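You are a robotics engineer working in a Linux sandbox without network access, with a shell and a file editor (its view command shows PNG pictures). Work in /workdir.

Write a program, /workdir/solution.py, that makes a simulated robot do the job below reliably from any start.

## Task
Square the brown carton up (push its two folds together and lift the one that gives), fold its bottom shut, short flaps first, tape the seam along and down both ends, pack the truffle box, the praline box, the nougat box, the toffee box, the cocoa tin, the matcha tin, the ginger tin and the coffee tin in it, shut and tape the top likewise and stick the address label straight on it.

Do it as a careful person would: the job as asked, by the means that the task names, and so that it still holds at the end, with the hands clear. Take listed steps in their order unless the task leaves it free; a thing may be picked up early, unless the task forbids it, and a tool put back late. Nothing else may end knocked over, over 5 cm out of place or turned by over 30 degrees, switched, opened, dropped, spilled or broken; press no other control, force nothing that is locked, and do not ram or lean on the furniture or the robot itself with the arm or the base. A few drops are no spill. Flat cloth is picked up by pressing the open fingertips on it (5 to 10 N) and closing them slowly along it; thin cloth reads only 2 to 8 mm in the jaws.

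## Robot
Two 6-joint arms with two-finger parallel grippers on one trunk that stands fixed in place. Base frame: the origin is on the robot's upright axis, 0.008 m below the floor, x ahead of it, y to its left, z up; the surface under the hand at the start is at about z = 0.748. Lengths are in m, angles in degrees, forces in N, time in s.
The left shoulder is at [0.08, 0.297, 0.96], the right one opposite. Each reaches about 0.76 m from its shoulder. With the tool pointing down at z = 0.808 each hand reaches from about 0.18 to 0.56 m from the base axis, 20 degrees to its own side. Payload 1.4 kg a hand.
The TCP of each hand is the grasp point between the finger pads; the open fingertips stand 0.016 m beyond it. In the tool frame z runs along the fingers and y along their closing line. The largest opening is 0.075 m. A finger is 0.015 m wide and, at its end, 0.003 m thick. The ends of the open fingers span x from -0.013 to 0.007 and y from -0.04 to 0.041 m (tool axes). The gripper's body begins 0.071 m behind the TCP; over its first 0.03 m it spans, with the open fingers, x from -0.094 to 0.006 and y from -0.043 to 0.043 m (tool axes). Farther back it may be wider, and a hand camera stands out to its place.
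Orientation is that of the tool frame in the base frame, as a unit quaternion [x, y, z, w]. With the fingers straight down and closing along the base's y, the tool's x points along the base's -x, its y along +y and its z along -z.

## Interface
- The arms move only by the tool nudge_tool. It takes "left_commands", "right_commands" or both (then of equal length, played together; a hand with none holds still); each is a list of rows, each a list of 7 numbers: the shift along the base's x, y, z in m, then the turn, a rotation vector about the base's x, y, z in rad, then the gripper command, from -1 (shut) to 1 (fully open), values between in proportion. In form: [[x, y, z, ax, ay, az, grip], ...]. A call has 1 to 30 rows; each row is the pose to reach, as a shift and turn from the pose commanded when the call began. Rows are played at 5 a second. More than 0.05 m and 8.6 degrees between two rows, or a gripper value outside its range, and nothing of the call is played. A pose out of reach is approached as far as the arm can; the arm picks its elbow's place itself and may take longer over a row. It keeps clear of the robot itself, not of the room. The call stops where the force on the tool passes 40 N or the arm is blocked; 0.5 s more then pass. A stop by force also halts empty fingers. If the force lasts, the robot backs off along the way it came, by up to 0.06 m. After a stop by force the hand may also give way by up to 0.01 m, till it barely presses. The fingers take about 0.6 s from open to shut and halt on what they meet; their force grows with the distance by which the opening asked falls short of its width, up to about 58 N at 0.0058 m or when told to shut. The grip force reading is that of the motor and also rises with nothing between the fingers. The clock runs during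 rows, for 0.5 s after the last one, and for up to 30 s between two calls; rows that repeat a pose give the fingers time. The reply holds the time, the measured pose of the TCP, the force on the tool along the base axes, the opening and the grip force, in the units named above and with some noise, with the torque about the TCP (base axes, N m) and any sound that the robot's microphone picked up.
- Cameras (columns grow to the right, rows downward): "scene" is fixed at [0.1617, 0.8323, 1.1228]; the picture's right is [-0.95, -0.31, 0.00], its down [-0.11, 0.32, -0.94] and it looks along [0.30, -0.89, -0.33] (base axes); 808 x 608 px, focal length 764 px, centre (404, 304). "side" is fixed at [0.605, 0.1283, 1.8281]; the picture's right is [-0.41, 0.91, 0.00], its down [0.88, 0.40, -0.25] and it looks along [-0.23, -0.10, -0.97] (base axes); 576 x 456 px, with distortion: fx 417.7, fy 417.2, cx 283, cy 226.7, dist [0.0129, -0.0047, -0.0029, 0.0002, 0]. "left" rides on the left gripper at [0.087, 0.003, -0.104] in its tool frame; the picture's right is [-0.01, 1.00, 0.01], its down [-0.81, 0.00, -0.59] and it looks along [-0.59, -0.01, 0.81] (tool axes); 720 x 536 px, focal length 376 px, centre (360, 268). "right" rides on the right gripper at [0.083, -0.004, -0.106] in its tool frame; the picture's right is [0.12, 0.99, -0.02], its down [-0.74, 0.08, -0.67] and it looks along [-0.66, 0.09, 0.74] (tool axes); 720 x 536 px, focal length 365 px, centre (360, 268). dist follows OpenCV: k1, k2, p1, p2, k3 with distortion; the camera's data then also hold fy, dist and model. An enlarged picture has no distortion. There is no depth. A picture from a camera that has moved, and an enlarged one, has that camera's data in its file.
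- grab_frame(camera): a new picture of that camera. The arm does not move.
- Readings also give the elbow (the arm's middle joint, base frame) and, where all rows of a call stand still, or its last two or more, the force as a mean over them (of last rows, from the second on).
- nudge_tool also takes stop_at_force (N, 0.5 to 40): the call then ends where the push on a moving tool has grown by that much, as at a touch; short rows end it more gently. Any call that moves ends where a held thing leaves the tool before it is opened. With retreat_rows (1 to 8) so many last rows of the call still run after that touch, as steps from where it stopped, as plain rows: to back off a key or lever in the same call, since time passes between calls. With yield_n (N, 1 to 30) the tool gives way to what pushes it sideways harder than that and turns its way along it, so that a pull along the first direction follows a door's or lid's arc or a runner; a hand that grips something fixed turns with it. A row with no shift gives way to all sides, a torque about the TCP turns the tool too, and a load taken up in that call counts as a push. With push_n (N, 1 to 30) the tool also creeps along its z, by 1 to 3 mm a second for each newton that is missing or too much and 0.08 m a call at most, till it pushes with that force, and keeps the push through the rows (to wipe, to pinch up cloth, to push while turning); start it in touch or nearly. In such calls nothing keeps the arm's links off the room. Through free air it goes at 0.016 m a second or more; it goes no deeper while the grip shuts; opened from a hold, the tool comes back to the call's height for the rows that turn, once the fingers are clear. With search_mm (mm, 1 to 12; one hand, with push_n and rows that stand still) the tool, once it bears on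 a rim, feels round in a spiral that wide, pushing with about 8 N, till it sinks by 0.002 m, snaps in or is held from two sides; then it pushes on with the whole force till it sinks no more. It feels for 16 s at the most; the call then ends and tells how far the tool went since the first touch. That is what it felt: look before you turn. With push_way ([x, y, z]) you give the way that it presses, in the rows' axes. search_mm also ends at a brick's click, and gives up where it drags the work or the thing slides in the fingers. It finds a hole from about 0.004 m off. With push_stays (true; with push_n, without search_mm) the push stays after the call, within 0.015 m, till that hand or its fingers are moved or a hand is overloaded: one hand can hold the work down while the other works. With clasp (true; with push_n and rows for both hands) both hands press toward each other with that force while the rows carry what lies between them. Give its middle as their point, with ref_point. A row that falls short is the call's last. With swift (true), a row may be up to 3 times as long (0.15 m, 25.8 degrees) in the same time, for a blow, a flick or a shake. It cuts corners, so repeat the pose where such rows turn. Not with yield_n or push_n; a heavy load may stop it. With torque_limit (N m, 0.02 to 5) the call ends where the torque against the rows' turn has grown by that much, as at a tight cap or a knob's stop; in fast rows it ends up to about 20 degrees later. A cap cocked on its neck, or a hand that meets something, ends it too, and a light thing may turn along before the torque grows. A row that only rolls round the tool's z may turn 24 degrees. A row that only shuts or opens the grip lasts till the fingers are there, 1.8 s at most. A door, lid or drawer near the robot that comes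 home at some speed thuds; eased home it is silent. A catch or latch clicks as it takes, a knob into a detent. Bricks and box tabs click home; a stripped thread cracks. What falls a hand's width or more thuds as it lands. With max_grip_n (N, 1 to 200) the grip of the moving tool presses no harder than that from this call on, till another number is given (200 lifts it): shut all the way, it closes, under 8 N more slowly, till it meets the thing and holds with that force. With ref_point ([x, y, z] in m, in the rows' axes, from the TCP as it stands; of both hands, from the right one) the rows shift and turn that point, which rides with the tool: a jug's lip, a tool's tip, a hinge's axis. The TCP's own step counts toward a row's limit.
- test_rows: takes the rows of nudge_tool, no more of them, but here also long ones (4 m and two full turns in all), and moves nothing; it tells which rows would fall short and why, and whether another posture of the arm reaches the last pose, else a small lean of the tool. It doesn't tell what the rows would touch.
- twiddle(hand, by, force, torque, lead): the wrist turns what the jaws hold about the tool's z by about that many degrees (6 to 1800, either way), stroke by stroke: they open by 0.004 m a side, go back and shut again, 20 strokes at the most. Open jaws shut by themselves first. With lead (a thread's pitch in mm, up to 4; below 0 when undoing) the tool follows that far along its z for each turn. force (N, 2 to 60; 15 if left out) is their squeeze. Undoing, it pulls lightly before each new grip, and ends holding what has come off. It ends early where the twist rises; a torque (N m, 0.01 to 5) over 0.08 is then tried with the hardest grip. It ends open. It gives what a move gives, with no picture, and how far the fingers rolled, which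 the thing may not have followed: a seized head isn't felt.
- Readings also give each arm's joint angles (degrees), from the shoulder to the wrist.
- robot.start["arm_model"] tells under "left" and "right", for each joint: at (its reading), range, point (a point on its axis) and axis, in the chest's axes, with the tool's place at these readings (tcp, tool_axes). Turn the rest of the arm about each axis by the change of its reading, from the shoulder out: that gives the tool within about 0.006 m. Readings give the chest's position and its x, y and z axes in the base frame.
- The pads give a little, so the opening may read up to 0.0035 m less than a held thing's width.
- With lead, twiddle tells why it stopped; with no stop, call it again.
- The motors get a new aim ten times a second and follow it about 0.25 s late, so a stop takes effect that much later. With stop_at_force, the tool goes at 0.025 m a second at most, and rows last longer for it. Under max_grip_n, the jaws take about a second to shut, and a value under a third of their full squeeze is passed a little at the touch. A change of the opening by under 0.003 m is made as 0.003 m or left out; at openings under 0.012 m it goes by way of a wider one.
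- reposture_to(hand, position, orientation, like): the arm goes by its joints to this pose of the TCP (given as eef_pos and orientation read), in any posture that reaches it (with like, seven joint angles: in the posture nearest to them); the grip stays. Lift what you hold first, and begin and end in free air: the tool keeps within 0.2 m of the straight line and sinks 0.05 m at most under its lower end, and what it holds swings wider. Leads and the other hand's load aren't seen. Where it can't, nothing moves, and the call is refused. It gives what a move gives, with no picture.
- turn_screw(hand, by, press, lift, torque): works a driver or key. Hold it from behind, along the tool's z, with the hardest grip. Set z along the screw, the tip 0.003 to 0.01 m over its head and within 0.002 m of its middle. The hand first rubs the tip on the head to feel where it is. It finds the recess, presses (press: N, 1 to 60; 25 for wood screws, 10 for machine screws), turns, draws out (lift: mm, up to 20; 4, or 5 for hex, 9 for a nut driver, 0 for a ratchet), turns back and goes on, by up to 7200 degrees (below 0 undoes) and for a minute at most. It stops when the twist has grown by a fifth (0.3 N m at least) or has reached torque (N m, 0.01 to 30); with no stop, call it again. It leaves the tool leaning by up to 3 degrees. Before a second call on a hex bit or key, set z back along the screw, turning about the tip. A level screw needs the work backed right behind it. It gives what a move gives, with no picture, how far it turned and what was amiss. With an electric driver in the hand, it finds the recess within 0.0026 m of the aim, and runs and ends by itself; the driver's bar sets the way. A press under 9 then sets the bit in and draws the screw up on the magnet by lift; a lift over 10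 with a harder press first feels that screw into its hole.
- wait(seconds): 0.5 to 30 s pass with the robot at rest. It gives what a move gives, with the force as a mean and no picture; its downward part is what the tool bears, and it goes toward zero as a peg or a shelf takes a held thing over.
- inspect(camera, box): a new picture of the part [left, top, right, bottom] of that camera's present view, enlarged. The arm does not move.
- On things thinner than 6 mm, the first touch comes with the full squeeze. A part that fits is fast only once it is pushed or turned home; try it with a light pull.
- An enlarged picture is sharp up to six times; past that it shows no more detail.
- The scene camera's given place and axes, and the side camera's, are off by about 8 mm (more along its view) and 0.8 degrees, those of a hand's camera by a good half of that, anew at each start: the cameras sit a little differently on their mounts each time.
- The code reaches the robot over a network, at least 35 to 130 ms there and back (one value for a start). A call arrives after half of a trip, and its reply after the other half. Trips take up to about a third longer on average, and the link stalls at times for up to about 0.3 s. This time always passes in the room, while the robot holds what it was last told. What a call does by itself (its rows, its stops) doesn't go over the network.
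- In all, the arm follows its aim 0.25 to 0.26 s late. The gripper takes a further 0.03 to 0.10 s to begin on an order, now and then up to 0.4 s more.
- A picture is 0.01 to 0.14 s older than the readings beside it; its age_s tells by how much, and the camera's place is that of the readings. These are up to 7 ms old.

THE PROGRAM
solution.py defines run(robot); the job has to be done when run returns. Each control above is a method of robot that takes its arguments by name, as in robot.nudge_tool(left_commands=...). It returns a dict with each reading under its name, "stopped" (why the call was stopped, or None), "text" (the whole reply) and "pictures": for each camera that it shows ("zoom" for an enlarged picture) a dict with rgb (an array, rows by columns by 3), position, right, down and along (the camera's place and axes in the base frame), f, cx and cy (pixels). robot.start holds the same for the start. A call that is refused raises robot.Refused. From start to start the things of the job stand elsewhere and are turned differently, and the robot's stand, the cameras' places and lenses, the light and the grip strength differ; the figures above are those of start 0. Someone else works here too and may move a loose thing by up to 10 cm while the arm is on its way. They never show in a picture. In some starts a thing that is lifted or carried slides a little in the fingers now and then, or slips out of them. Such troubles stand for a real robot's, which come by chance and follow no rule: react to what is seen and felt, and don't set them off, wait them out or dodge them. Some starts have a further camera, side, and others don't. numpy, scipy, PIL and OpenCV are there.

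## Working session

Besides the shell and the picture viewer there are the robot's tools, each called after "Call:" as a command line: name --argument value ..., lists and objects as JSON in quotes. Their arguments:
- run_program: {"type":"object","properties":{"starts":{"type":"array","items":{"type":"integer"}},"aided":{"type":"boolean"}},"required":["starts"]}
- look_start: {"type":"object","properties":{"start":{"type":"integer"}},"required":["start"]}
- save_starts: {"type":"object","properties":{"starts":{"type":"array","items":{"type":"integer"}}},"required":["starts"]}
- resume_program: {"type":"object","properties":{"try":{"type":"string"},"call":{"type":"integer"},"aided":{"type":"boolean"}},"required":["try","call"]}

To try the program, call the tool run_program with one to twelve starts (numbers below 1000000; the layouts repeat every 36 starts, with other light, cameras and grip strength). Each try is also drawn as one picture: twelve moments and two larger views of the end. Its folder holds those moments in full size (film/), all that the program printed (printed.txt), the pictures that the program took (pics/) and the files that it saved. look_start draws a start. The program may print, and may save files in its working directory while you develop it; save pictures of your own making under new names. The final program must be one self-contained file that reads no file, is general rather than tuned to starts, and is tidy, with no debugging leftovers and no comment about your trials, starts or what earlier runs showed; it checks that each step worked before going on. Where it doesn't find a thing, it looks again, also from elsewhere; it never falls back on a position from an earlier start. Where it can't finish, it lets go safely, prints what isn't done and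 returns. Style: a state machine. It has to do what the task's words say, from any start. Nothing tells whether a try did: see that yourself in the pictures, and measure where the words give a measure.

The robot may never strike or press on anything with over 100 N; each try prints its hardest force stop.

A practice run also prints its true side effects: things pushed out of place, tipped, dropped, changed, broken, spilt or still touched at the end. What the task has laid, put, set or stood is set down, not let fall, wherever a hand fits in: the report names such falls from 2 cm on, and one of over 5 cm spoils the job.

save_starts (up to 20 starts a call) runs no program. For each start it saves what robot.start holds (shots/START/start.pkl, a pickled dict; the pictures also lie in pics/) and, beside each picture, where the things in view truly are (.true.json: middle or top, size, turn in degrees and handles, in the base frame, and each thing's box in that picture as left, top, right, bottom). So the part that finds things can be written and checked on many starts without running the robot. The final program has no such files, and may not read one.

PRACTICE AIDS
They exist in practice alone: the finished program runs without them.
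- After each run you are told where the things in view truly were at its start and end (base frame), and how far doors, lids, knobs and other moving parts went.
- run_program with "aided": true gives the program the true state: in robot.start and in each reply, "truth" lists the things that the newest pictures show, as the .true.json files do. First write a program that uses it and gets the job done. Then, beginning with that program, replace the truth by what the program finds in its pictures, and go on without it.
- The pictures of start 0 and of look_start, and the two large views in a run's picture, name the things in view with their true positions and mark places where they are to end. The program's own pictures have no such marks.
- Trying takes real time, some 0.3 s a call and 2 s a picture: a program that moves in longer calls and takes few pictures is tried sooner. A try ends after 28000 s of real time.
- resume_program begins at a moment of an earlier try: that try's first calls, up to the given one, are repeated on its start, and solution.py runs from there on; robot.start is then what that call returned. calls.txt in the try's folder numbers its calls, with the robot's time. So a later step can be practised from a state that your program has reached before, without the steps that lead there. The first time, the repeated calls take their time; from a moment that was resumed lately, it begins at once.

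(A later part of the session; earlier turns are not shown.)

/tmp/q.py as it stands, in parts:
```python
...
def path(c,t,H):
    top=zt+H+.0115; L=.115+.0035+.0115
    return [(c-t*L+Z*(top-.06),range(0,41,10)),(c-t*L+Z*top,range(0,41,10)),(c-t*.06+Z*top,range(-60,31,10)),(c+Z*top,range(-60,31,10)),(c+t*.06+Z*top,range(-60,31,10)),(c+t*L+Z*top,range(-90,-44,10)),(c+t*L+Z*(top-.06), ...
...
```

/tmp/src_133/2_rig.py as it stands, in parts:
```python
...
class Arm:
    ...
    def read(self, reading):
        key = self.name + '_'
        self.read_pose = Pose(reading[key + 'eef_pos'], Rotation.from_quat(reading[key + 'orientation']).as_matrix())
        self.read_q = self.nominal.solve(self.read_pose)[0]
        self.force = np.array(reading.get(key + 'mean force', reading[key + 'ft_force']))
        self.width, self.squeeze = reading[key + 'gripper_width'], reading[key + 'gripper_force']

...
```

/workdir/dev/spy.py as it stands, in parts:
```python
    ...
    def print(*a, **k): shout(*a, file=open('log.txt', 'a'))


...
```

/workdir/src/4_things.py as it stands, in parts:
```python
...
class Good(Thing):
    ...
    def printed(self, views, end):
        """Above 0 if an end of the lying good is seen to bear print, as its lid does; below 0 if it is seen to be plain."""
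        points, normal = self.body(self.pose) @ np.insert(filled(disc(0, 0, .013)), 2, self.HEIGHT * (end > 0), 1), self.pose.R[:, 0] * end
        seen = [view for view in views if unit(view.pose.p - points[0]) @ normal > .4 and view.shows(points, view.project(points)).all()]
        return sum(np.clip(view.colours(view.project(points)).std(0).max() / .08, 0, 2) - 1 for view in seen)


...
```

```bash
cd /workdir; cat src/91_job.py
```

```text
# ---------------------------------------------------------------- the job

class Job(Worker):
    """The state machine. Each state does one step, or finds it done, and names the next state."""
    STEPS = ('squaring the carton', 'folding its bottom', 'taping its bottom', 'packing the goods', 'folding its top',
             'taping its top', 'sticking the label on')
    WAY_OUT = {'give_up': 'clear_hands', 'return_gun': 'clear_hands', 'clear_hands': None}

    def __init__(self, robot):
        super().__init__(robot)
        self.state, self.done, self.visits, self.failures = 'survey', 0, Counter(), Counter()
        self.resume, self.given_up, self.creased, self.jams, self.near_enough = None, False, {}, 0, {}

    @property
    def stage(self):
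        """What visits and failures are counted by."""
        return self.state, self.done, sum(good.packed for good in self.goods)

    def care(self, usual):
        """1 for the usual number of visits to a state, and less as it has to make do."""
        return np.interp(self.visits[self.stage], (usual, usual + 6), (1, .1))

    def observe(self):
        carton, self.likely = self.see_carton(*self.likely), []
        return carton

    @property
    def place(self):
        """Where the carton is to stand for the step at hand."""
        return self.places[np.clip(self.done - 2, 0, 2)]

    @property
    def beyond(self):
        """A little past that place if the carton is near it, since it trails the hands on a short way."""
        carton, place = self.carton, self.place
        shift, turn = (place.foot - carton.foot) * (1, 1, 0), wrap(place.pose.yaw - carton.pose.yaw, 180)
        near = abs(turn) < 15 and not carton.lying
        return carton.placed(place.foot + near * np.clip(shift, -.003, .003), place.pose.yaw + near * np.clip(turn, -2, 2))

    def fitness(self, care):
        """What the carton's place is judged by before it is folded: at first by the taping too."""
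        return self.fit_for_shutting if care > .6 else self.fit_for_folding

    def set_right(self, fitness, care):
        """Bring the carton back to its place if it has strayed too far: by a long flap while one stands. Tells whether it had."""
        if fitness(self.carton) > .35 * care * fitness(self.place):
            return False
        if min(self.carton.folds[side] for side in SIDES) < 20:
            self.carry_toward(self.beyond, care)
        else:
            self.slide(self.beyond)
        self.observe()
        return True

    def survey(self):
        """Find everything. If the left hand saw the carton from one side only, the goods serve to adjust it, too."""
        views, swing = self.calibrate()
        missing = self.find_all(views)
        goods = [good for good in self.goods if good not in missing]
        if swing < 25 and goods:
            views += self.tour(self.left, np.mean([good.pose.p for good in goods], 0) + Z * Good.HEIGHT, (.22, .3, .38), 8)
            self.adjust(views, self.carton, goods)
            missing = self.find_all(views)
        for thing in missing:
            arm = self.left if isinstance(thing, Good) else self.right
            self.search(thing, arm, self.carton.foot + self.table.pose.R @ (.05, arm.side * .33, 0))
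        return 'prepare'

    def prepare(self):
        """While the carton lies flat, put the gun and the goods out of the way of the work."""
        self.places = [self.work_place(Carton(closed=closed), packing) for closed, packing in ((False, False), (True, True), (True, False))]
        zone = self.course()
        self.reserved = np.vstack([zone, zone_of(*self.places, wider=.06)])
        if self.make_room(zone, needed=False):
            return 'prepare'
        if not self.gun_turned:
            self.turn_gun(zone)
        for good in self.goods:
            if good in self.in_the_way(zone):
                self.park_good(good, zone)
        return 'square'

    def square(self):
        carton = self.observe()
        if not carton.lying or carton.corner > 45:
            return 'stand'
        place = self.squaring_place(self.care(2))
        if place is carton:
            self.open_up(1.25 + .15 * min(self.failures[self.stage], 2))
        else:
            self.slide(place)
        return 'square'

    def stand(self):
        """Bring the carton upright and square to where it can be shut."""
        carton, care = self.carton, self.care(4)
        if carton.lying and carton.corner < 45:
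            return 'square'
        square = not carton.lying and abs(carton.corner - 90) < 10 - 4 * care
        if square and self.fitness(care)(carton) > .5 * care * self.fitness(care)(self.place):
            self.done, self.creased, self.jams = max(self.done, 1), {}, 0
            return 'fold'
        if carton.lying or carton.closed or not self.true_up(self.place):
            self.carry_toward(self.beyond, care)
        self.observe()
        return 'stand'

    def proud_flap(self):
        """The short flap that may be in the long ones' way: one that could not be squeezed home, after jams each in turn."""
        ends = sorted(ENDS, key=lambda side: -self.creased.get(side, 0))
        doubtful = self.jams or self.creased.get(ends[0], 0) > PROUD
        return ends[self.jams // 2 % 2] if doubtful and self.failures[self.stage] < 3 else None

    def fold(self):
        carton = self.carton
        if carton.lying:
            return 'stand'
        if self.set_right(self.fitness(self.care(9)), self.care(9)):
            return 'fold'
        standing = [side for side, fold in carton.folds.items() if fold < (45 if side in ENDS else 36)]
        fresh = [side for side in ENDS if side not in self.creased and max(carton.folds[long] for long in SIDES) < 10]
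        if standing and standing[0] in ENDS:
            self.bend(standing[0])
        elif fresh:
            self.creased[fresh[0]] = self.crease(fresh[0], .012 if carton.closed or self.jams else .017)
        elif not standing:
            self.done = 5 if carton.closed else 2
            return 'tape'
        else:
            return self.fold_long(*standing)
        self.observe()
        return 'fold'

    def fold_long(self, side, second=None):
        """If a long flap of the empty carton jams, the short ones are first squeezed once more."""
        self.bend(side, second and self.proud_flap())
        if self.observe().folds[side] < 36:
            self.creased, self.jams = self.creased if self.carton.closed or self.jams else {}, self.jams + 1
        return 'fold'

    def tape(self):
        if self.set_right(self.fit_for_taping, self.care(1)):
            return 'tape'
        self.make_room(zone_of(taping_plan().best(self.right, self.carton.pose, self.fixed())))
        if self.gun_step(self.gun.pose, True).merit <= 0:
            self.turn_gun()
        self.take_gun(True)
        self.roll_tape(.01 + .002 * min(self.failures[self.stage], 5))
        self.lay_gun(self.gun.pose)
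        return 'check_tape'

    def check_tape(self):
        carton = self.observe()
        if min(carton.folds[side] for side in SIDES) < 78:
            return 'fold'
        if self.bare_spots():
            print('The tape is missing in places.')
            if self.visits[self.stage] < 3 + self.failures[('tape', *self.stage[1:])]:
                return 'tape'
        self.done = 6 if carton.closed else 3
        return 'label' if carton.closed else 'gather'

    def gather(self):
        """Fetch the far goods while the carton is not in the arm's way."""
        zone = zone_of(self.place, wider=.02)
        good = next((good for good in self.by_distance(self.waiting()) if self.remoteness(good.pose.p) > max(
            self.near_enough.get(good, .52), self.remoteness_aside(good, zone) + .04)), None)
        if not good or self.visits[self.stage] > 18 or self.failures[self.stage] > 3:
            self.review_goods()
            return 'turn_over'
        before = good.pose.p
        self.shift_good(good, zone)
        self.near_enough[good] = .61 if norm(good.pose.p - before) > .008 else np.inf
        return 'gather'

    def turn_over(self):
        if self.observe().closed:
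            return 'set_up'
        self.tip_over(self.place)
        return 'turn_over'

    def set_up(self):
        """Bring the carton, open end up, to where it can be packed."""
        care = self.care(3)
        if not self.carton.lying and self.fit_for_packing(self.carton) > .65 * care * self.fit_for_packing(self.place):
            return 'pack'
        self.carry_toward(self.place, care)
        self.observe()
        return 'set_up'

    def pack(self):
        outside = [good for good in self.goods if not good.packed]
        if not outside:
            self.observe()
            self.done = 4
            return 'stand'
        place = PLACES[-len(outside)]
        goods = self.by_distance(good for good in outside if isinstance(good, place[0]))
        merits = {tilt: self.packing(self.carton, place, tilt).merit for tilt in tilts(place)}
        if max(merits.values()) <= 0:
            return 'set_up'
        for beside in PLACES[:-len(outside)] if self.blocked[place] else ():
            if beside[:2] == (Box, place[1]):
                aims = self.enter(beside, max(merits, key=merits.get), 0)
                self.thread(aims[:4])
                self.shove(aims)
        choices = [(merit, (good, tilt)) for tilt, merit in merits.items() if merit > .6 * max(merits.values())
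                   for good in goods if not good.lying]
        choice = pick_best(choices, lambda choice, least: self.picking(self.left, *choice, OFF_MIDDLE, least=max(least, .3)).merit)
        if choice:
            self.stow(choice[0], place, choice[1])
        else:
            self.shift_good(goods[0])
        return 'pack'

    def label(self):
        merit, *how = self.labelling(self.observe())
        if merit < (.72 if self.visits[self.stage] < 3 else .1) and not self.right.held:
            goal = self.sliding_goal(self.carton, lambda goal, least: self.labelling(goal, least / .6)[0] * .6, 2)
            if self.labelling(goal)[0] > merit * 1.2:
                self.slide(goal)
                return 'label'
        check(how, 'the hands cannot bring the label to the carton')
        self.stick_label(*how)
        carton, label = self.observe(), Label('label')
        check(label.refine(self.views, carton.pose @ how[3]), 'the label is not on the carton')
        if abs(wrap(label.pose.yaw - carton.pose.yaw, 180)) > 8:
            print('The label is stuck on askew.')
        self.done = 7
        return 'return_gun'

    @property
    def gun_is_back(self):
        home = self.gun_home
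        return not home or not self.right.held and norm(self.gun.pose.p - home.p) < .04 and angle(self.gun.pose.R, home.R) < 23

    def return_gun(self):
        if self.gun_is_back:
            return 'clear_hands'
        (pose, merit), now, way = self.home_for_gun(self.carton), self.gun.pose, (self.gun_home.p - self.gun.pose.p) * .92
        if not self.right.held and angle(now.R, self.gun_home.R) < 20 and self.towing(now, way).merit > .2:
            self.tow_gun(way)
        elif not self.right.held and self.gun_step(now, False).merit <= 0:
            self.turn_gun()
        elif merit > .3:
            if not self.right.held:
                self.take_gun(False)
            self.lay_gun(pose)
            self.confirm(self.gun, self.right)
        else:
            self.slide(self.sliding_goal(self.observe(), lambda goal, _: self.home_for_gun(goal)[1] * 1.5))
            self.observe()
        return 'return_gun'

    def clear_hands(self):
        self.travel({arm: raised(arm, arm.side * 30) for arm in self.arms if not arm.held}, self.blocks(), Arm.FULL)
        return None

    def draw_back(self):
        """After a trouble: take all force off, let go of what is not carried, and raise the hands."""
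        for arm in self.arms:
            arm.relax()
            arm.aim, arm.busy = Aim(arm.pose), False
        self.go({arm: arm.aim.exerting(opening=None if arm.held else min(arm.width + .02, Arm.FULL)) for arm in self.arms}, hold=5)
        for arm in self.arms:
            if arm.held and arm.width < arm.held.WIDTHS[0]:
                arm.held.upset = True
                self.release(arm, arm.width + .02)
            start, other = arm.aim.pose, self.other(arm).balls()
            least = min(gap_between(arm.balls(), other)[0] - .005, -.005)
            way = list(takewhile(lambda pose: arm.reach(pose) > 0 and gap_between(arm.balls(arm.solve(pose)[0]), other)[0] > least, (
                start.back(.02 * (not arm.held)) + Z * z for z in np.linspace(0, max(TABLE_ABOUT + .22 - start.p[2], .05), 9))))
            if way:
                self.go({arm: way}, speed=.07)
        return 'take_stock' if self.table and not self.given_up else self.resume

    def unload(self):
        for arm in self.arms:
            if isinstance(arm.held, Good):
                self.set_good_aside(arm)

    def take_stock(self):
        self.unload()
        self.observe()
        if self.right.held is self.gun:
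            self.lay_gun(self.gun.pose)
        elif self.gun.upset and self.gun.pose and not self.right.held:
            self.search(self.gun, self.right, self.gun.pose.p)
            self.gun.upset = False
        self.review_goods()
        return self.resume

    def give_up(self):
        """Put down whatever the hands hold."""
        self.unload()
        if self.right.held is self.gun:
            self.lay_gun(self.gun.pose)
        return 'return_gun' if self.table else None

    def step(self):
        """Do one state. One that fails is taken up again; one that keeps failing leads to the way out."""
        state, stage = self.state, self.stage
        self.visits[stage] += 1
        try:
            check(self.visits[stage] < 30, 'there is no headway')
            self.state = getattr(self, state)()
        except Exception as trouble:
            print(f'{state}: {trouble}')
            self.failures[stage] += 1
            if state not in ('draw_back', 'take_stock'):
                self.resume = 'check_tape' if state == 'tape' else state
            if self.failures[stage] > 8:
                self.resume, self.given_up = self.resume and self.WAY_OUT.get(self.resume, 'give_up'), True
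            self.state = self.resume if state == 'draw_back' else 'draw_back'

    def run(self):
        while self.state:
            self.step()
        left = self.STEPS[self.done:] + ('putting the tape gun back',) * (not self.gun_is_back)
        print('Not done: ' + ', '.join(left) + '.' if left else 'The carton is packed, taped and labelled.')


def run(robot):
    Job(robot).run()
```

```bash
cd /workdir; sed -n 1,175p src/90_work.py
```

```text
# ---------------------------------------------------------------- working on the carton

FLOOR = BOARD - WALL
COLUMNS = (-.03, .027)
PLACES = [(Box, x, y, FLOOR) for x in COLUMNS for y in (.02, -.02)] + [(Tin, x, 0, FLOOR) for x in COLUMNS] + [
    (Tin, 0, y, FLOOR + Good.HEIGHT) for y in (.039, -.039)]
PROUD = .023
PACKING_RANGE, SHUTTING_RANGE = ((.42, .05), -120), (((.43, -.125), -46), ((.475, -.128), -44))


def tilts(place):
    """The tilts of the hand at which it fits between the short flaps, with a good at this place."""
    return (9, 11) if place[1] < 0 else (5, 7) if place[1] else (-8, -4)


class Worker(Mover):
    """Squares, folds, tapes, tips, packs and labels."""

    # where the work is done

    def either(self, plan, carton, least=0.):
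        return finest(plan.best(arm, carton.pose, self.surroundings(), None, least) for arm in self.arms)

    def holding(self, carton, grip=gun_grip(True)):
        """The left hand's steps while the gun goes along: it holds the flaps shut, then the carton steady."""
        steps = []
        for plan, part, wider in ((shutting_plan(), TAPING[:4], 0), (dab_plan(*STEADY), TAPING[3:], .028)):
            hand = np.vstack([hand_balls(Arm.FULL) + (0, 0, 0, wider), self.gun.balls(grip.inv())])
            gun = Step(1, self.right, [rolling(grip, *k).within(carton.pose) for k in part], hand)
            steps.append(plan.best(self.left, carton.pose, self.fixed(), gun.swept))
        return steps

    def fit_for_taping(self, carton, least=0.):
        merit = self.room_for(carton)
        if merit > least:
            merit = min(merit, taping_plan().best(self.right, carton.pose, self.fixed(), None, least).merit)
        return min(merit, *(step.merit for step in self.holding(carton))) if merit > least else merit

    def fit_for_folding(self, carton, least=0.):
        """How well the hands can fold what is left to fold of a carton that stands like this."""
        merit, folds = self.room_for(carton), carton.folds
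        for plan in [edge_plan(side) for side in folds if folds[side] < 36] + [squeeze_plan(side) for side in ENDS if folds[side] < 80]:
            if merit > least:
                merit = min(merit, self.either(plan, carton, least).merit)
        return merit

    def fit_for_shutting(self, carton, least=0.):
        merit = self.fit_for_taping(carton, least)
        return min(merit, self.fit_for_folding(carton, least)) if merit > least else merit

    def fit_with_leeway(self, carton, least=0.):
        """Like fit_for_shutting, and still fit for taping after the carton has strayed a little."""
        merit = self.fit_for_shutting(carton, least)
        for ahead, turn in product((-.005, .005), (3, -2)):
            if merit > least:
                strayed = carton.placed(carton.foot + X * ahead, carton.pose.yaw + turn)
                merit *= np.clip(self.fit_for_taping(strayed) * 2 + .6, .6, 1)
        return merit

    def packing(self, carton, place, tilt, least=0.):
        return packing_plan(tilt, *place[1:], place[0] is Box).best(self.left, carton.pose, self.surroundings(), None, least)

    def fit_for_packing(self, carton, least=0.):
        merit = self.room_for(carton)
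        for place in PLACES:
            if merit > least:
                merit = min(merit, finest(self.packing(carton, place, tilt, least / 2.5) for tilt in tilts(place)).merit * 2.5)
        return merit

    def work_place(self, carton, packing):
        """The best place for the carton to be shut in, or packed in: amid the range that the arms allow, with room for the goods on its left."""
        fitness, (middle, usual), (far, turn) = (self.fit_for_packing, PACKING_RANGE, (2, 600)) if packing else (
            self.fit_with_leeway, SHUTTING_RANGE[carton.closed], (.25, 40))
        others, choices = np.vstack([self.gun.balls(self.gun.pose)[::4, :3]] + [good.pose.p for good in self.goods if not good.packed]), []
        spots, base = self.grid((.2, .66), (-.1, .75)), self.left.chain.base
        spots = spots[(self.remoteness(spots) < .56) & (self.table.inside(spots) > .035)]
        feet = self.grid((.28, .58), (-.22, .3), .015) if packing else self.grid((.37, .55), (-.22, .075), .0075)[::2]
        for foot, change in product(feet, np.linspace(-1, 1, 9) * (40 if packing else 12)):
            column = Block(flat(foot, usual + change), (LONG / 2, SHORT / 2, 1))
            crowd, room = (column.distance(others) < .05).sum(), (column.distance(spots[np.cross(foot - base, spots - base)[:, 2] > 0]) > .06).sum()
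            choices.append((min(room / 100, 1) - .05 * crowd - norm(foot[:2] - middle) / far - abs(change) / turn, (foot, usual + change)))
        place = pick_best(choices, lambda place, least: fitness(carton.placed(*place), least), .6)
        check(place, 'there is no place to work on the carton')
        return carton.placed(*place)

    # squaring

    def squaring(self, carton):
        """Both hands' steps, and the carton as it will lie after them."""
        fold = carton.pose @ (vec(-LONG / 2, 0, -WALL / 2) - heading(carton.corner) * SHORT / 2)
        base, start = flat((*fold[:2], self.table.z), carton.pose.yaw), 2 if carton.collapsed else round(carton.corner)
        options = [[squaring_plan(arm.side, off, start).best(arm, base, self.table.blocks(.011) + self.fixed()[1:]) for arm in self.arms]
                   for off in (0, -.02, .02, -.035, .035)]
        return (max(options, key=lambda steps: round(min(step.merit for step in steps) * 4 + .4)),
                carton.changed(None, 75).placed(base @ (X * .18), base.yaw, True))

    def fit_for_squaring(self, carton, least=0.):
        return min(step.merit for step in self.squaring(carton)[0])

    def squaring_place(self, care=1.):
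        """Where the flat carton is squared: where it lies, unless the hands hardly reach it there."""
        carton = self.carton
        if not carton.collapsed or self.fit_for_squaring(carton) > .22 * care:
            return carton
        return self.sliding_goal(carton, self.fit_for_squaring, 1, carton.placed(carton.foot, -85, True))

    def course(self):
        """The room that it takes to square the flat carton, stand it up and work on it, and the room that it shuts off behind it."""
        place = self.squaring_place()
        steps, carton = self.squaring(place)
        parts = steps + [carton.changed(carton.pose + X * far) for far in (0, .2)]
        if place is not self.carton:
            parts += self.sliding(self.carton, place) + [between(self.carton, place, share) for share in (.5, 1)]
        while carton.lying:
            carton, steps, stages = self.next_rest(carton, self.places[0])
            parts += steps + stages
            check(len(parts) < 25, 'there is no way to stand the carton up')
        for a, b in zip([carton] + self.places, self.places):
            parts += [between(a.facing(b.pose.yaw), b, share) for share in (.25, .5, .75, 1)]
        return np.vstack([zone_of(*parts, wider=.012), [(*self.feeder.pose @ (-X * far), .03) for far in (.05, .09, .13)]])

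    def open_up(self, harder):
        """Push the two folds together, lift the right one, and bend the walls over so that they stay up."""
        carton, (left, right) = self.carton, self.arms
        steps, opened = self.squaring(carton)
        check(min(step.merit for step in steps) > 0, 'the hands do not reach the folds')
        self.make_room(zone_of(*steps))
        self.approach(*steps, opening=0)
        self.confirm_carton()
        ways = {step.arm: step.aims for step in steps}
        if carton.collapsed:
            self.go({arm: (way[1] + Z * (self.table.z - (way[1].pose @ way[1].at)[2] - .004)).exerting(-Z * 4)
                     for arm, way in ways.items()}, speed=.03, hold=2)
            ways = {arm: [aim + Z * ((arm.pose @ arm.aim.at)[2] - self.table.z) for aim in way] for arm, way in ways.items()}
        self.go({arm: way[1] for arm, way in ways.items()}, speed=.03, hold=1)
        self.settle(left, right, tolerance=.001)
        along = carton.pose.R[:, 0]
        self.go({arm: way[2].exerting() + along * arm.side * .006 for arm, way in ways.items()}, speed=.03, hold=1)
        for first, last, share in ((2, 3, .35), (2, 4, harder), (4, 7, 1)):
            self.go({arm: [aim.exerting(aim.force * share) for aim in way[first:last]] for arm, way in ways.items()}, speed=.035, hold=1)
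            if abs((left.lag() - right.lag()) @ along) > .025:
                self.go({arm: [aim.exerting() for aim in way[last - 1::-1]] for arm, way in ways.items()}, speed=.05)
                raise Trouble('the folds did not give')
        self.go({arm: way[7:] for arm, way in ways.items()}, speed=.045, hold=15)
        self.go({right: ways[right][:-len(BENDING) - 1:-1]}, speed=.04)
        self.back_off({right: along * .1}, .04)
        self.carton, self.likely = opened, [carton, opened.changed(None, 35).placed(opened.foot, carton.pose.yaw, True)]
        self.back_off({left: -left.aim.pose.R[:, 2] * .03, right: Z * .05})

    def shearing(self, target, sides, shift, turn, least=0.):
        """Both hands' steps that shear the tube past square by two flaps and bring it back to a target, and its stages."""
        carton, steps = self.carton, []
        over, last = (139, 94) if carton.corner < 90 else (75, 87)
        start, end = (np.r_[k.foot, k.pose.yaw, corner] for k, corner in ((carton, carton.corner), (target, last)))
        middle = np.r_[end[:3] + shift, end[3] + turn, over]
        stages = [carton.changed(None, k[4]).placed(k[:3], k[3]) for k in (start, *np.linspace(start, middle, 5), *np.linspace(middle, end, 4)[1:])]
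        merit, model = min(map(self.room_for, stages[3:])) * 2, Carton(corner=round(carton.corner))
        for arm, side in zip(self.arms, sides):
            if merit <= least:
                return [Step()], stages
            frames = [stage.hinge(side)[0] @ model.hinge(side)[0].inv() for stage in stages]
            other = Step(1, self.left, steps[0].aims[:2], steps[0].hand).swept if steps else None
            steps.append(pinch_plan(side, model.corner, (0,) * 8).best(arm, frames, self.surroundings(), other, least))
            merit = min(merit, steps[-1].merit)
        steps[0].merit = min(merit, ease(gap_between(*(step.balls for step in steps)).min())) if merit > 0 else merit
        return steps, stages

    def true_up(self, target):
        """Bend the standing tube's creases till it stays square, and set it at a target. Tells whether the hands could."""
        choices = [(1 - math.hypot(x, y) * 2 - abs(turn + 30) / 300, (sides, vec(x, y, 0), turn)) for sides, x, y, turn in product(
            (('back', 'right'), ('back', 'front'), ('left', 'right'), ('left', 'front')), (-.04, 0, .04), (-.04, 0, .04), (0, -15, -30, -45))]
        choice = pick_best(choices, lambda choice, least: self.shearing(target, *choice, least)[0][0].merit, .7)
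        if not choice:
```

```bash
cd /workdir; diff -r -U2 /tmp/src_133 src
```

```text
diff -r -U2 /tmp/src_133/3_see.py src/3_see.py
--- /tmp/src_133/3_see.py	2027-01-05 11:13:25.942432155 +0000
+++ src/3_see.py	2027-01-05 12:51:31.569409000 +0000
@@ -298,13 +298,14 @@
         self.cameras = {view: pose @ twist(slip) for view, pose, slip in zip(views, cameras(self.x), x[n:].reshape(-1, 6))}
 
-    def overlap(self, colour):
-        """1 if the shape has this colour all over and nothing right beside it has, else less by the share that differs."""
+    def overlap(self, colour, table):
+        """1 if the shape has this colour all over and nothing right beside it has, but for the floor; else less by the share that differs."""
         wrong, area = 0, 0
         for view, pose in self.cameras.items():
             pixels = view.lattice()[::2, ::2]
-            rays = view.rays(pixels, pose)
+            rays, rgb = view.rays(pixels, pose), view.colours(pixels)
             far = np.min([solid.met(pose.p, rays) for solid in self.solids], 0) * np.linalg.norm(rays, axis=2)
-            seen, inside, alike = view.covered[::2, ::2] > np.minimum(far, 2), np.isfinite(far), colour.likeness(view.colours(pixels))
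-            beside = (cv2.dilate(inside.astype(np.uint8), np.ones((7, 7))) > 0) & ~inside
+            seen, inside, alike = view.covered[::2, ::2] > np.minimum(far, 2), np.isfinite(far), colour.likeness(rgb)
+            floor = table.missed_by(pose.p, rays) & (DARK.likeness(rgb) > 0)
+            beside = (cv2.dilate(inside.astype(np.uint8), np.ones((7, 7))) > 0) & ~inside & ~floor
             wrong, area = wrong + (seen & (inside & (alike < -.5) | beside & (alike > .6))).sum(), area + (seen & inside).sum()
         return (area - wrong) / (area + 5)
diff -r -U2 /tmp/src_133/4_things.py src/4_things.py
--- /tmp/src_133/4_things.py	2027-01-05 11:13:25.941943615 +0000
+++ src/4_things.py	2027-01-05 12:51:31.570826451 +0000
@@ -18,4 +18,8 @@
         return np.minimum(x, np.minimum(-y, y + self.WIDTH))
 
+    def missed_by(self, eye, rays):
+        """Which rays go past its edges."""
+        return self.inside(eye + rays * (self.z - eye[2]) / np.minimum(rays[..., 2:], -.01)) < 0
+
     def blocks(self, sunk=0):
         return [Block(self.pose @ Pose((.4, -self.WIDTH / 2, -.1 - sunk)), (.41, self.WIDTH / 2 + .01, .1))]
diff -r -U2 /tmp/src_133/7_cell.py src/7_cell.py
--- /tmp/src_133/7_cell.py	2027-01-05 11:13:25.942858345 +0000
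+++ src/7_cell.py	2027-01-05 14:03:17.261272939 +0000
@@ -42,4 +42,8 @@
         return [thing for thing in things if thing.pose and thing not in (self.left.held, self.right.held)]
 
+    def waiting(self):
+        """The goods on the table, but for those that are parked on the right."""
+        return [thing for thing in self.loose() if thing is not self.gun and thing.pose.p[1] > self.right.chain.base[1] - .05]
+
     def fixed(self):
         return [block for thing in (self.table, self.feeder, self.card) if thing.pose for block in thing.blocks()]
@@ -91,6 +95,28 @@
         return views + [self.look()], low
 
+    def adjust(self, views, carton, goods=()):
+        """Work out the errors of arms and cameras from pictures of the flat carton and of goods, each about where it is thought to be."""
+        def cameras(x):
+            errors = dict(zip(self.arms, x[4:34].reshape(2, -1)))
+            return [v.arm.camera(v.read_q, v.mount, errors[v.arm]) if v.arm else v.given @ twist(x[34:40]) for v in views]
+
+        def solids(x):
+            return carton.placed(x[:3], x[3], True).solids() + [
+                solid for good, k in zip(goods, x[40:].reshape(-1, 3)) for solid in good.solids(flat((*k[:2], x[2]), k[2]))]
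+
+        doubt = np.r_[np.radians([1, .7, .7, 2, 2, 3]), np.repeat([.007, .004, .007], 3)]
+        guess = np.r_[carton.foot, carton.pose.yaw, np.zeros(36), np.ravel([(*good.pose.p[:2], good.pose.yaw) for good in goods])]
+        fit = Fit(solids, guess, np.r_[.03, .03, .015, 5, doubt, doubt, .006, .006, [.012] * 4, [.01, .01, 10] * len(goods)],
+                  views, (45, 30, 18, 10, 6, 4, 3), 16, cameras)
+        check(fit.share > (.3 if goods else .5), 'the pictures do not agree')
+        for arm, errors in zip(self.arms, fit.x[4:34].reshape(2, -1)):
+            arm.calibrate(errors)
+        for view, pose in zip(views, cameras(fit.x)):
+            view.pose = pose
+        self.scene_error, self.carton = twist(fit.x[34:40]), carton.placed(fit.x[:3], fit.x[3], True)
+        self.table = Table(views, fit.x[2])
+
     def calibrate(self):
-        """Find the flat carton, look at it from many postures and work out the errors of arms and cameras from that."""
+        """Find the flat carton and adjust to it from many postures. Returns the pictures, and how far the left arm could swing for them."""
         views, low = self.overview()
         brown, sheet = votes(views, BROWN, TABLE_ABOUT), oblong(-1, 1, -1, 1) * (LONG + SHORT, WALL + 2 * FLAP) / 2
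@@ -103,20 +129,6 @@
             self.travel({arm: arm.chain.pose(q) for arm, q in zip(self.arms, postures)}, low[:2])
             views += [self.look(arm) for arm in self.arms]
-
-        def cameras(x):
-            errors = dict(zip(self.arms, x[4:34].reshape(2, -1)))
-            return [v.arm.camera(v.read_q, v.mount, errors[v.arm]) if v.arm else v.given @ twist(x[34:]) for v in views]
-
-        flat_carton, doubt = Carton(corner=2), np.r_[np.radians([1, .7, .7, 2, 2, 3]), np.repeat([.007, .004, .007], 3)]
-        fit = Fit(lambda x: flat_carton.placed(x[:3], x[3], True).solids(), np.r_[place[:2], TABLE_ABOUT, yaw, np.zeros(36)],
-                  np.r_[.03, .03, .015, 5, doubt, doubt, .006, .006, [.012] * 4], views, (45, 30, 18, 10, 6, 4, 3), 16, cameras)
-        check(fit.share > .5, 'the pictures of the flat carton do not agree')
-        for arm, errors in zip(self.arms, fit.x[4:34].reshape(2, -1)):
-            arm.calibrate(errors)
-        for view, pose in zip(views, cameras(fit.x)):
-            view.pose = pose
-        self.scene_error, self.carton = twist(fit.x[34:]), flat_carton.placed(fit.x[:3], fit.x[3], True)
-        self.table = Table(views, fit.x[2])
-        return views
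+        self.adjust(views, Carton(corner=2).placed(place + Z * TABLE_ABOUT, yaw, True))
+        return views, math.degrees(np.ptp(tours[0], 0)[0])
 
     def in_sight(self, views, height):
@@ -134,7 +146,15 @@
         return thing.find(views, self.table.z, allowed)
 
-    def tour(self, arm, target):
-        """Pictures of a point from four sides."""
-        for q in spread(self.viewpoints(arm, target, (.32, .4), self.blocks()), arm.q, 4):
+    def find_all(self, views):
+        """Seek the card and all the small things. Returns those that are missing."""
+        views = [copy(view) for view in views]
+        self.find(self.card, [view for view in views if not view.glares], self.table.inside(CELLS) > .3)
+        for view in views:
+            view.hide_behind(self.screens())
+        return [thing for thing in (self.feeder, self.gun, *self.goods) if not self.find(thing, views)]
+
+    def tour(self, arm, target, distances=(.32, .4), count=4):
+        """Pictures of a point from several sides."""
+        for q in spread(self.viewpoints(arm, target, distances, self.blocks()), arm.q, count):
             self.move(arm, arm.chain.pose(q), Arm.FULL)
             yield self.peer(arm)
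@@ -142,5 +162,5 @@
     def review_goods(self):
         """Look the goods over, and follow those that have got elsewhere."""
-        goods, self.unknown = [thing for thing in self.loose() if thing is not self.gun], []
+        goods, self.unknown = self.waiting(), []
         views = [*self.tour(self.left, np.mean([good.pose.p for good in goods], 0)), self.peer()] if goods else []
         for good in goods:
@@ -182,5 +202,5 @@
         fit = Fit(lambda x: carton(x).solids(), [*guess.middle[:2], self.table.z, guess.pose.yaw, guess.corner, *guess.folds.values()],
                   [.02, .02, .002, 8, .01 if guess.closed else 12, 6, 6, 6, 6], views, (36, 24, 16, 10, 6, 4, 3))
-        return fit.overlap(BROWN) + .4 * fit.share - handicap, carton(fit.x), fit.cameras
+        return fit.overlap(BROWN, self.table) + .4 * fit.share - handicap, carton(fit.x), fit.cameras
 
     def seek_carton(self, views, carton):
diff -r -U2 /tmp/src_133/8_moving.py src/8_moving.py
--- /tmp/src_133/8_moving.py	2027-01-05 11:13:25.943028235 +0000
+++ src/8_moving.py	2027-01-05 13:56:41.265704671 +0000
@@ -3,4 +3,7 @@
 # ---------------------------------------------------------------- moving things about
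 
+CROWDED = .58
+
+
 def gap_to(points, radii, blocks):
     return min((block.distance(points) - radii).min() for block in blocks)
@@ -56,8 +59,10 @@
             if thing is self.gun:
                 self.turn_gun(zone)
-            elif needed or len(self.spots_aside(thing, zone)) > 2:
+            elif self.remoteness_aside(thing, zone) < CROWDED:
+                self.shift_good(thing, zone)
+            elif not self.park_good(thing, zone):
+                if not needed:
+                    continue
                 self.shift_good(thing, zone)
-            else:
-                continue
             moved = True
         return moved
@@ -148,5 +153,6 @@
     def shift_good(self, good, zone=NOWHERE):
         """Put a good out of the way and handy for the left hand. One too far for it is passed on by the right hand, or drawn nearer."""
-        slants = {self.left: 40 * (self.remoteness_aside(good, zone) > .53), self.right: 0}
+        far = self.remoteness_aside(good, zone) > .53 or self.putting(self.left, good, good_grip(0), zone).merit <= 0
+        slants = {self.left: 40 * far, self.right: 0}
         arm = next((arm for arm in self.arms if not arm.held and self.take_anyhow(arm, good, slants[arm])), None)
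         if arm:
@@ -156,9 +162,18 @@
             self.drag_good(good)
 
-    def spots_aside(self, good, zone):
-        """Free spots for a good outside a zone, each with its worth."""
-        spots = self.grid((.2, .72), (-.1, .75), .015)
+    def park_good(self, good, zone):
+        """Once the gun has its place, the right hand may keep a good on its own side till there is room for it. Tells whether it did."""
+        arm = self.right
+        taken = self.gun_turned and self.putting(arm, good, good_grip(30), zone, -1).merit > 0 and self.take_anyhow(arm, good, 30)
+        if taken:
+            self.lift(arm)
+            self.set_good_aside(arm, zone, -1)
+        return taken
+
+    def spots_aside(self, good, zone, side=1):
+        """Free spots for a good outside a zone, on the left side of the table or on the right, each with its worth."""
+        spots = self.grid((.2, .72), (-.1, .75) if side > 0 else (-.9, -.45), .015)
         spots = spots[self.carton.halo().distance(spots) > 0]
-        off = np.abs(self.remoteness(spots) - .35)
+        off = np.abs(self.remoteness(spots * (1, side, 1)) - (.35 if side > 0 else .48))
         free = np.min([block.distance(spots + Z * .02) for block in self.blocks(good)[1:] + ROBOT], 0)
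         worth = np.min([(free - .036) / .03, (self.table.inside(spots) - .035) / .02, (self.clearance(zone)(spots) - .044) / .02], 0)
@@ -171,12 +186,16 @@
         return max(((worth, self.remoteness(spot)) for worth, spot in self.spots_aside(good, zone)), default=(0, np.inf))[1]
 
-    def set_good_aside(self, arm, zone=NOWHERE):
-        blocks, spots = self.blocks(), self.spots_aside(arm.held, zone)
-        plan = Plan([(arm.held.lying * abs(yaw - 180) / 30, [Aim(flat(Z * z, yaw) @ arm.grip) for z in (.05, 0)])
-                     for yaw in range(0, 360, 15)], .064)
-        spot = pick_best([(worth, flat(spot, bearing(spot - arm.chain.base))) for worth, spot in spots],
+    def putting(self, arm, good, grip, zone, side=1):
+        """The step by which a hand with this grip sets a good down in the best spot."""
+        plan = Plan([(good.lying * abs(yaw - 180) / 30, [Aim(flat(Z * z, yaw) @ grip) for z in (.05, 0)]) for yaw in range(0, 360, 15)], .064)
+        blocks = self.blocks(good)
+        spot = pick_best([(worth, flat(spot, bearing(spot - arm.chain.base))) for worth, spot in self.spots_aside(good, zone, side)],
                          lambda spot, least: plan.best(arm, spot, blocks, None, least).merit)
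-        check(spot, f'there is no room to put the {arm.held.name} aside')
-        self.put_down(plan.best(arm, spot, blocks), min(arm.width + .018, Arm.FULL))
+        return plan.best(arm, spot, blocks) if spot else Step()
+
+    def set_good_aside(self, arm, zone=NOWHERE, side=1):
+        step = self.putting(arm, arm.held, arm.grip, zone, side)
+        check(step.merit > 0, f'there is no room to put the {arm.held.name} aside')
+        self.put_down(step, min(arm.width + .018, Arm.FULL))
 
     def clearance(self, zone):
diff -r -U2 /tmp/src_133/91_job.py src/91_job.py
--- /tmp/src_133/91_job.py	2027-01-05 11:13:25.942740475 +0000
+++ src/91_job.py	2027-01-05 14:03:17.262099630 +0000
@@ -56,9 +56,13 @@
 
     def survey(self):
-        views = self.calibrate()
-        self.find(self.card, [view for view in views if not view.glares], self.table.inside(CELLS) > .3)
-        for view in views:
-            view.hide_behind(self.screens())
-        for thing in [thing for thing in (self.feeder, self.gun, *self.goods) if not self.find(thing, views)]:
+        """Find everything. If the left hand saw the carton from one side only, the goods serve to adjust it, too."""
+        views, swing = self.calibrate()
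+        missing = self.find_all(views)
+        goods = [good for good in self.goods if good not in missing]
+        if swing < 25 and goods:
+            views += self.tour(self.left, np.mean([good.pose.p for good in goods], 0) + Z * Good.HEIGHT, (.22, .3, .38), 8)
+            self.adjust(views, self.carton, goods)
+            missing = self.find_all(views)
+        for thing in missing:
             arm = self.left if isinstance(thing, Good) else self.right
             self.search(thing, arm, self.carton.foot + self.table.pose.R @ (.05, arm.side * .33, 0))
@@ -74,4 +78,7 @@
         if not self.gun_turned:
             self.turn_gun(zone)
+        for good in self.goods:
+            if good in self.in_the_way(zone):
+                self.park_good(good, zone)
         return 'square'
 
@@ -159,5 +166,5 @@
         """Fetch the far goods while the carton is not in the arm's way."""
         zone = zone_of(self.place, wider=.02)
-        good = next((good for good in self.by_distance(self.goods) if self.remoteness(good.pose.p) > max(
+        good = next((good for good in self.by_distance(self.waiting()) if self.remoteness(good.pose.p) > max(
             self.near_enough.get(good, .52), self.remoteness_aside(good, zone) + .04)), None)
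         if not good or self.visits[self.stage] > 18 or self.failures[self.stage] > 3:
@@ -185,15 +192,15 @@
 
     def pack(self):
-        waiting = [good for good in self.goods if not good.packed]
-        if not waiting:
+        outside = [good for good in self.goods if not good.packed]
+        if not outside:
             self.observe()
             self.done = 4
             return 'stand'
-        place = PLACES[-len(waiting)]
-        goods = self.by_distance(good for good in waiting if isinstance(good, place[0]))
+        place = PLACES[-len(outside)]
+        goods = self.by_distance(good for good in outside if isinstance(good, place[0]))
         merits = {tilt: self.packing(self.carton, place, tilt).merit for tilt in tilts(place)}
         if max(merits.values()) <= 0:
             return 'set_up'
-        for beside in PLACES[:-len(waiting)] if self.blocked[place] else ():
+        for beside in PLACES[:-len(outside)] if self.blocked[place] else ():
             if beside[:2] == (Box, place[1]):
                 aims = self.enter(beside, max(merits, key=merits.get), 0)
```

```bash
cd /workdir; python3 - <<'E'
import glob,os,re,subprocess,collections
rows=collections.defaultdict(list)
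ds=[d for d in glob.glob('runs/*_start*') if int(re.match(r'runs/(\d+)',d).group(1))>=118]
births=dict(zip(ds,subprocess.check_output(['stat','-c','%W']+ds).split()))
for d in sorted(ds):
    m=re.match(r'runs/(\d+)_start(\d+)$',d)
    if not m: continue
    r,s=int(m.group(1)),int(m.group(2))
    try:
        n=sum(1 for _ in open(d+'/calls.txt')); t=(os.path.getmtime(d+'/printed.txt')-int(births[d]))/60
        txt=open(d+'/printed.txt').read()+(open(d+'/log.txt').read() if os.path.exists(d+'/log.txt') else '')
    except Exception as e: continue
    ok='+' if 'packed, taped and labelled' in txt else '-'
    rows[s%36].append(f'{r}:{n}/{t:.0f}m{ok}')
for k in sorted(rows): print(k,' '.join(rows[k]))
E
```

```text
0 123:1100/38m+ 132:1508/55m- 133:989/36m+
1 123:1078/35m+ 133:954/33m+
2 123:1092/35m+ 133:986/35m+
3 123:1004/33m+ 133:1136/40m+
4 123:1042/35m+ 133:1073/38m+
5 123:1052/34m+ 133:997/35m+
6 123:1125/36m+ 133:997/35m+
7 123:985/34m+ 133:1065/35m+
8 123:151/3m- 129:972/37m+ 133:943/33m+
9 123:1079/37m+ 130:89/2m- 132:1067/39m+ 133:1287/46m+
10 121:1080/36m+ 133:1031/35m+
11 123:988/33m+ 134:978/36m+
12 123:1083/36m+ 134:1052/40m+
13 129:1110/41m+ 134:1366/52m+
14 129:1018/37m+ 134:1202/42m+
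15 121:1017/35m+ 134:1169/43m+
16 129:967/35m+ 134:992/37m+
17 129:1054/37m+ 134:993/37m+
18 121:1098/38m+ 134:932/35m+
19 120:191/5m- 121:1088/39m+ 134:1084/41m+
20 129:988/38m+ 134:1023/39m+
21 129:1240/44m+ 134:1229/46m+
22 129:473/16m- 132:1007/34m+ 134:980/35m+
23 131:75/0m- 132:286/11m- 132:938/32m- 133:771/28m- 135:1989/82m- 135:1338/48m- 135:1840/66m- 135:1225/46m+ 135:1502/53m+ 135:1562/57m-
24 121:844/28m- 135:368/13m-
25 119:70/1m- 121:1014/34m+ 135:1007/36m+
26 121:1020/34m+
27 121:999/35m+
28 129:935/34m+
29 121:1071/37m+
30 129:1081/40m+
31 121:955/33m+
32 129:962/36m+
33 121:1009/34m+
34 129:965/36m+
35 121:1024/34m+
```

```bash
cd /workdir; sed -n '/def carrying/,$p' src/8_moving.py; grep -n "def room_for" -A14 src/8_moving.py
```

```text
    def carrying(self, carton, goal, least=0.):
        """The best pinch of a flap by which the carton gets to a goal, and the carton on that way."""
        leads = (20, 20, 20, 20, 16, 10, 0) if carton.lying else (0,) * 5
        shares = np.linspace(0, 1, len(leads))
        stages = [between(carton, goal, share, .008 * carton.lying * (0 < share < 1)) for share in shares]
        blocks, frames = self.surroundings(), [stage.pose for stage in stages[:1] + stages]
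        room = min(min(gap_to(stage.points(), 0, blocks[1:] + ROBOT) for stage in stages[1:]) / .015, 1)
        if room <= least:
            return Step(), stages
        step = finest(pinch_plan(side, round(carton.corner), leads).best(arm, frames, blocks, None, least)
                      for arm in self.arms for side in (('back',) if carton.lying else SIDES + ENDS * carton.closed)
                      if abs(carton.folds[side]) < 25)
        step.merit = min(step.merit, room)
        return step, stages

    def goal_toward(self, carton, target):
        """Where to stand the carton next: at the target if one carry gets it there, else as near as can be."""
        choices = [(1 - abs(wrap(yaw - carton.pose.yaw)) / 900, (target.foot, yaw)) for yaw in (target.pose.yaw, target.pose.yaw + 180)]
        choices += [(.45 - norm(foot - target.foot) - abs(wrap(yaw - target.pose.yaw, 180)) / 500, (foot, yaw))
                    for foot in self.grid((.28, .58), (-.2, .2), .04) for yaw in carton.pose.yaw + np.arange(-60, 61, 20)]

        def merit(choice, least):
            goal = carton.placed(*choice)
            room = self.room_for(goal)
            return room if room <= least else min(room, self.carrying(carton, goal, least)[0].merit)

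        choice = pick_best(choices, merit, .7)
        return choice and carton.placed(*choice)

    def fit_for_standing(self, carton, target, least=0.):
        """How well a lying carton can be stood up, at best right at the target."""
        goals = ((1, target.foot, target.pose.yaw), (.7, carton.foot + carton.pose.R[:, 2] * .03, carton.pose.yaw))
        return max(worth * self.carrying(carton, carton.placed(foot, yaw), least)[0].merit for worth, foot, yaw in goals)

    def sliding(self, start, goal, least=0.):
        frames = [flat(carton.foot, carton.pose.yaw) for carton in (between(start, goal, share) for share in (0, 0, 0, 0, .25, .5, .75, 1))]
        blocks = self.table.blocks(.011) + self.surroundings()[1:]
        shape = round(start.corner), start.lying, start.closed, *(round(fold / 45) * 45 for fold in start.folds.values())
        if start.collapsed:
            pairs = [[pressing_plan(arm.side, middle) for arm in self.arms] for middle in (0, -.09, .09)]
        else:
            pairs = [[sliding_plan(arm.side, arm.side * across, *shape) for arm in self.arms] for across in ((0,) if start.lying else (1, -1))]
        return max(([plan.best(arm, frames, blocks, None, least) for plan, arm in zip(pair, self.arms)] for pair in pairs),
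                   key=lambda steps: min(step.merit for step in steps))

    def sliding_goal(self, start, fitness, scope=1, wish=None):
        """A fit place to which both hands can slide the carton, as near as can be to its start or to a wish."""
        wish = wish or start

        def merit(choice, least):
            goal = start.placed(*choice, start.lying)
            value = self.room_for(goal)
            if value > least:
                value = min(value, fitness(goal, least))
            return min(value, *(step.merit * 1.5 for step in self.sliding(start, goal, least / 1.5))) if value > least else value

        choice = pick_best([(1 - (norm(foot - wish.foot) * 2 + abs(turn) / 150) / scope, (foot, wish.pose.yaw + turn))
                            for foot in self.grid((.34, .56), (-.16, .2), .03 * scope) for turn in range(-30 * scope, 16, 15)], merit, .6)
        check(choice, 'there is no room to slide the carton to')
        return start.placed(*choice, start.lying)

    def next_rest(self, carton, target, care=1.):
        """Where the carton goes next on its way to a target, and the steps and stages of that move."""
        if carton.lying and self.fit_for_standing(carton, target) < .4 * care:
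            goal = self.sliding_goal(carton, lambda goal, least: self.fit_for_standing(goal, target, least / .75) * .75)
            return goal, self.sliding(carton, goal), [between(carton, goal, share) for share in (.3, .6, 1)]
        goal = self.goal_toward(carton, target)
        check(goal, 'the hands cannot carry the carton from where it is')
        step, stages = self.carrying(carton, goal)
        return goal, [step], stages[1:]

    def slide(self, goal):
        """Take the carton between both hands and slide it over the table."""
        steps = self.sliding(self.carton, goal)
        check(min(step.merit for step in steps) > 0, 'the hands cannot slide the carton')
        self.make_room(zone_of(*steps, goal, between(self.carton, goal, .5)))
        self.approach(*steps, opening=0 if goal.lying else .04)
        self.confirm_carton()
        self.carton, self.likely = goal, [self.carton]
        self.go({step.arm: step.aims[1:4] for step in steps}, speed=.04, hold=1)
        self.go({step.arm: step.aims[4:] for step in steps}, speed=.05, spin=15, hold=1)
        if goal.collapsed:
            return self.back_off(dict.fromkeys(self.arms, Z * .035))
        inward = {arm: unit(arm.aim.force * (1, 1, 0)) for arm in self.arms}
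        for _ in range(0 if goal.lying else 2):
            give = np.mean([arm.lag() @ inward[arm] for arm in self.arms])
            for arm in self.arms:
                arm.urge((arm.lag() - inward[arm] * give) * (.8, .8, 0))
            self.play({arm: [arm.aim] * 2 for arm in self.arms})
        self.back_off({arm: Z * .01 - inward[arm] * (.025 if goal.lying else .035) for arm in self.arms})

    def pinch(self, *steps):
        self.approach(*steps, opening=.045)
        self.confirm_carton()
        self.go({step.arm: step.aims[1] for step in steps}, speed=.06, hold=1)
        self.settle(*(step.arm for step in steps), tolerance=.003)
        for arm in (step.arm for step in steps):
            if self.carton.lying:
                self.nip(arm, arm.aim + Z * .045 * norm(arm.aim.pose.R[:2, 1]))
            else:
                self.jaws(arm, 0, hold=4, max_grip_n=200)
            check(arm.width < .008, 'the flap is not in the jaws')

    def unpinch(self, *arms):
        self.go({arm: arm.aim.exerting(opening=.035) for arm in arms}, hold=3)
        self.back_off({arm: Z * .03 - arm.aim.pose.R[:, 2] * .03 for arm in arms}, .06)

    def carry_toward(self, target, care):
        """Take the carton by a flap and stand it at the target, or else bring it nearer to that."""
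        goal, steps, stages = self.next_rest(self.carton, target, care)
        if goal.lying:
            return self.slide(goal)
        step, = steps
        self.make_room(zone_of(step, *stages))
        self.pinch(step)
        self.carton, self.likely = goal.facing(target.pose.yaw), [self.carton]
        stopped = self.go({step.arm: step.aims[2:]}, speed=.07, spin=20, hold=2)
        self.settle(step.arm, tolerance=.004, tries=1)
        self.unpinch(step.arm)
        check(not stopped, f'the carton was not carried all the way: {stopped}')
41:    def room_for(self, carton):
42-        points = carton.points()
43-        return min((self.table.inside(points).min() + .035) / .04, gap_to(points, 0, self.surroundings()[1:] + ROBOT) / .025, 1)
44-
45-    def in_the_way(self, zone):
46-        return [thing for thing in self.loose() if gap_to(zone[:, :3], zone[:, 3], thing.blocks()) < .008]
47-
48-    def remoteness(self, points):
49-        """How far points are from the left arm's base."""
50-        return np.linalg.norm((points - self.left.chain.base)[..., :2], axis=-1)
51-
52-    def by_distance(self, things):
53-        return sorted(things, key=lambda thing: self.remoteness(thing.pose.p))
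54-
55-    def make_room(self, zone, needed=True):
```

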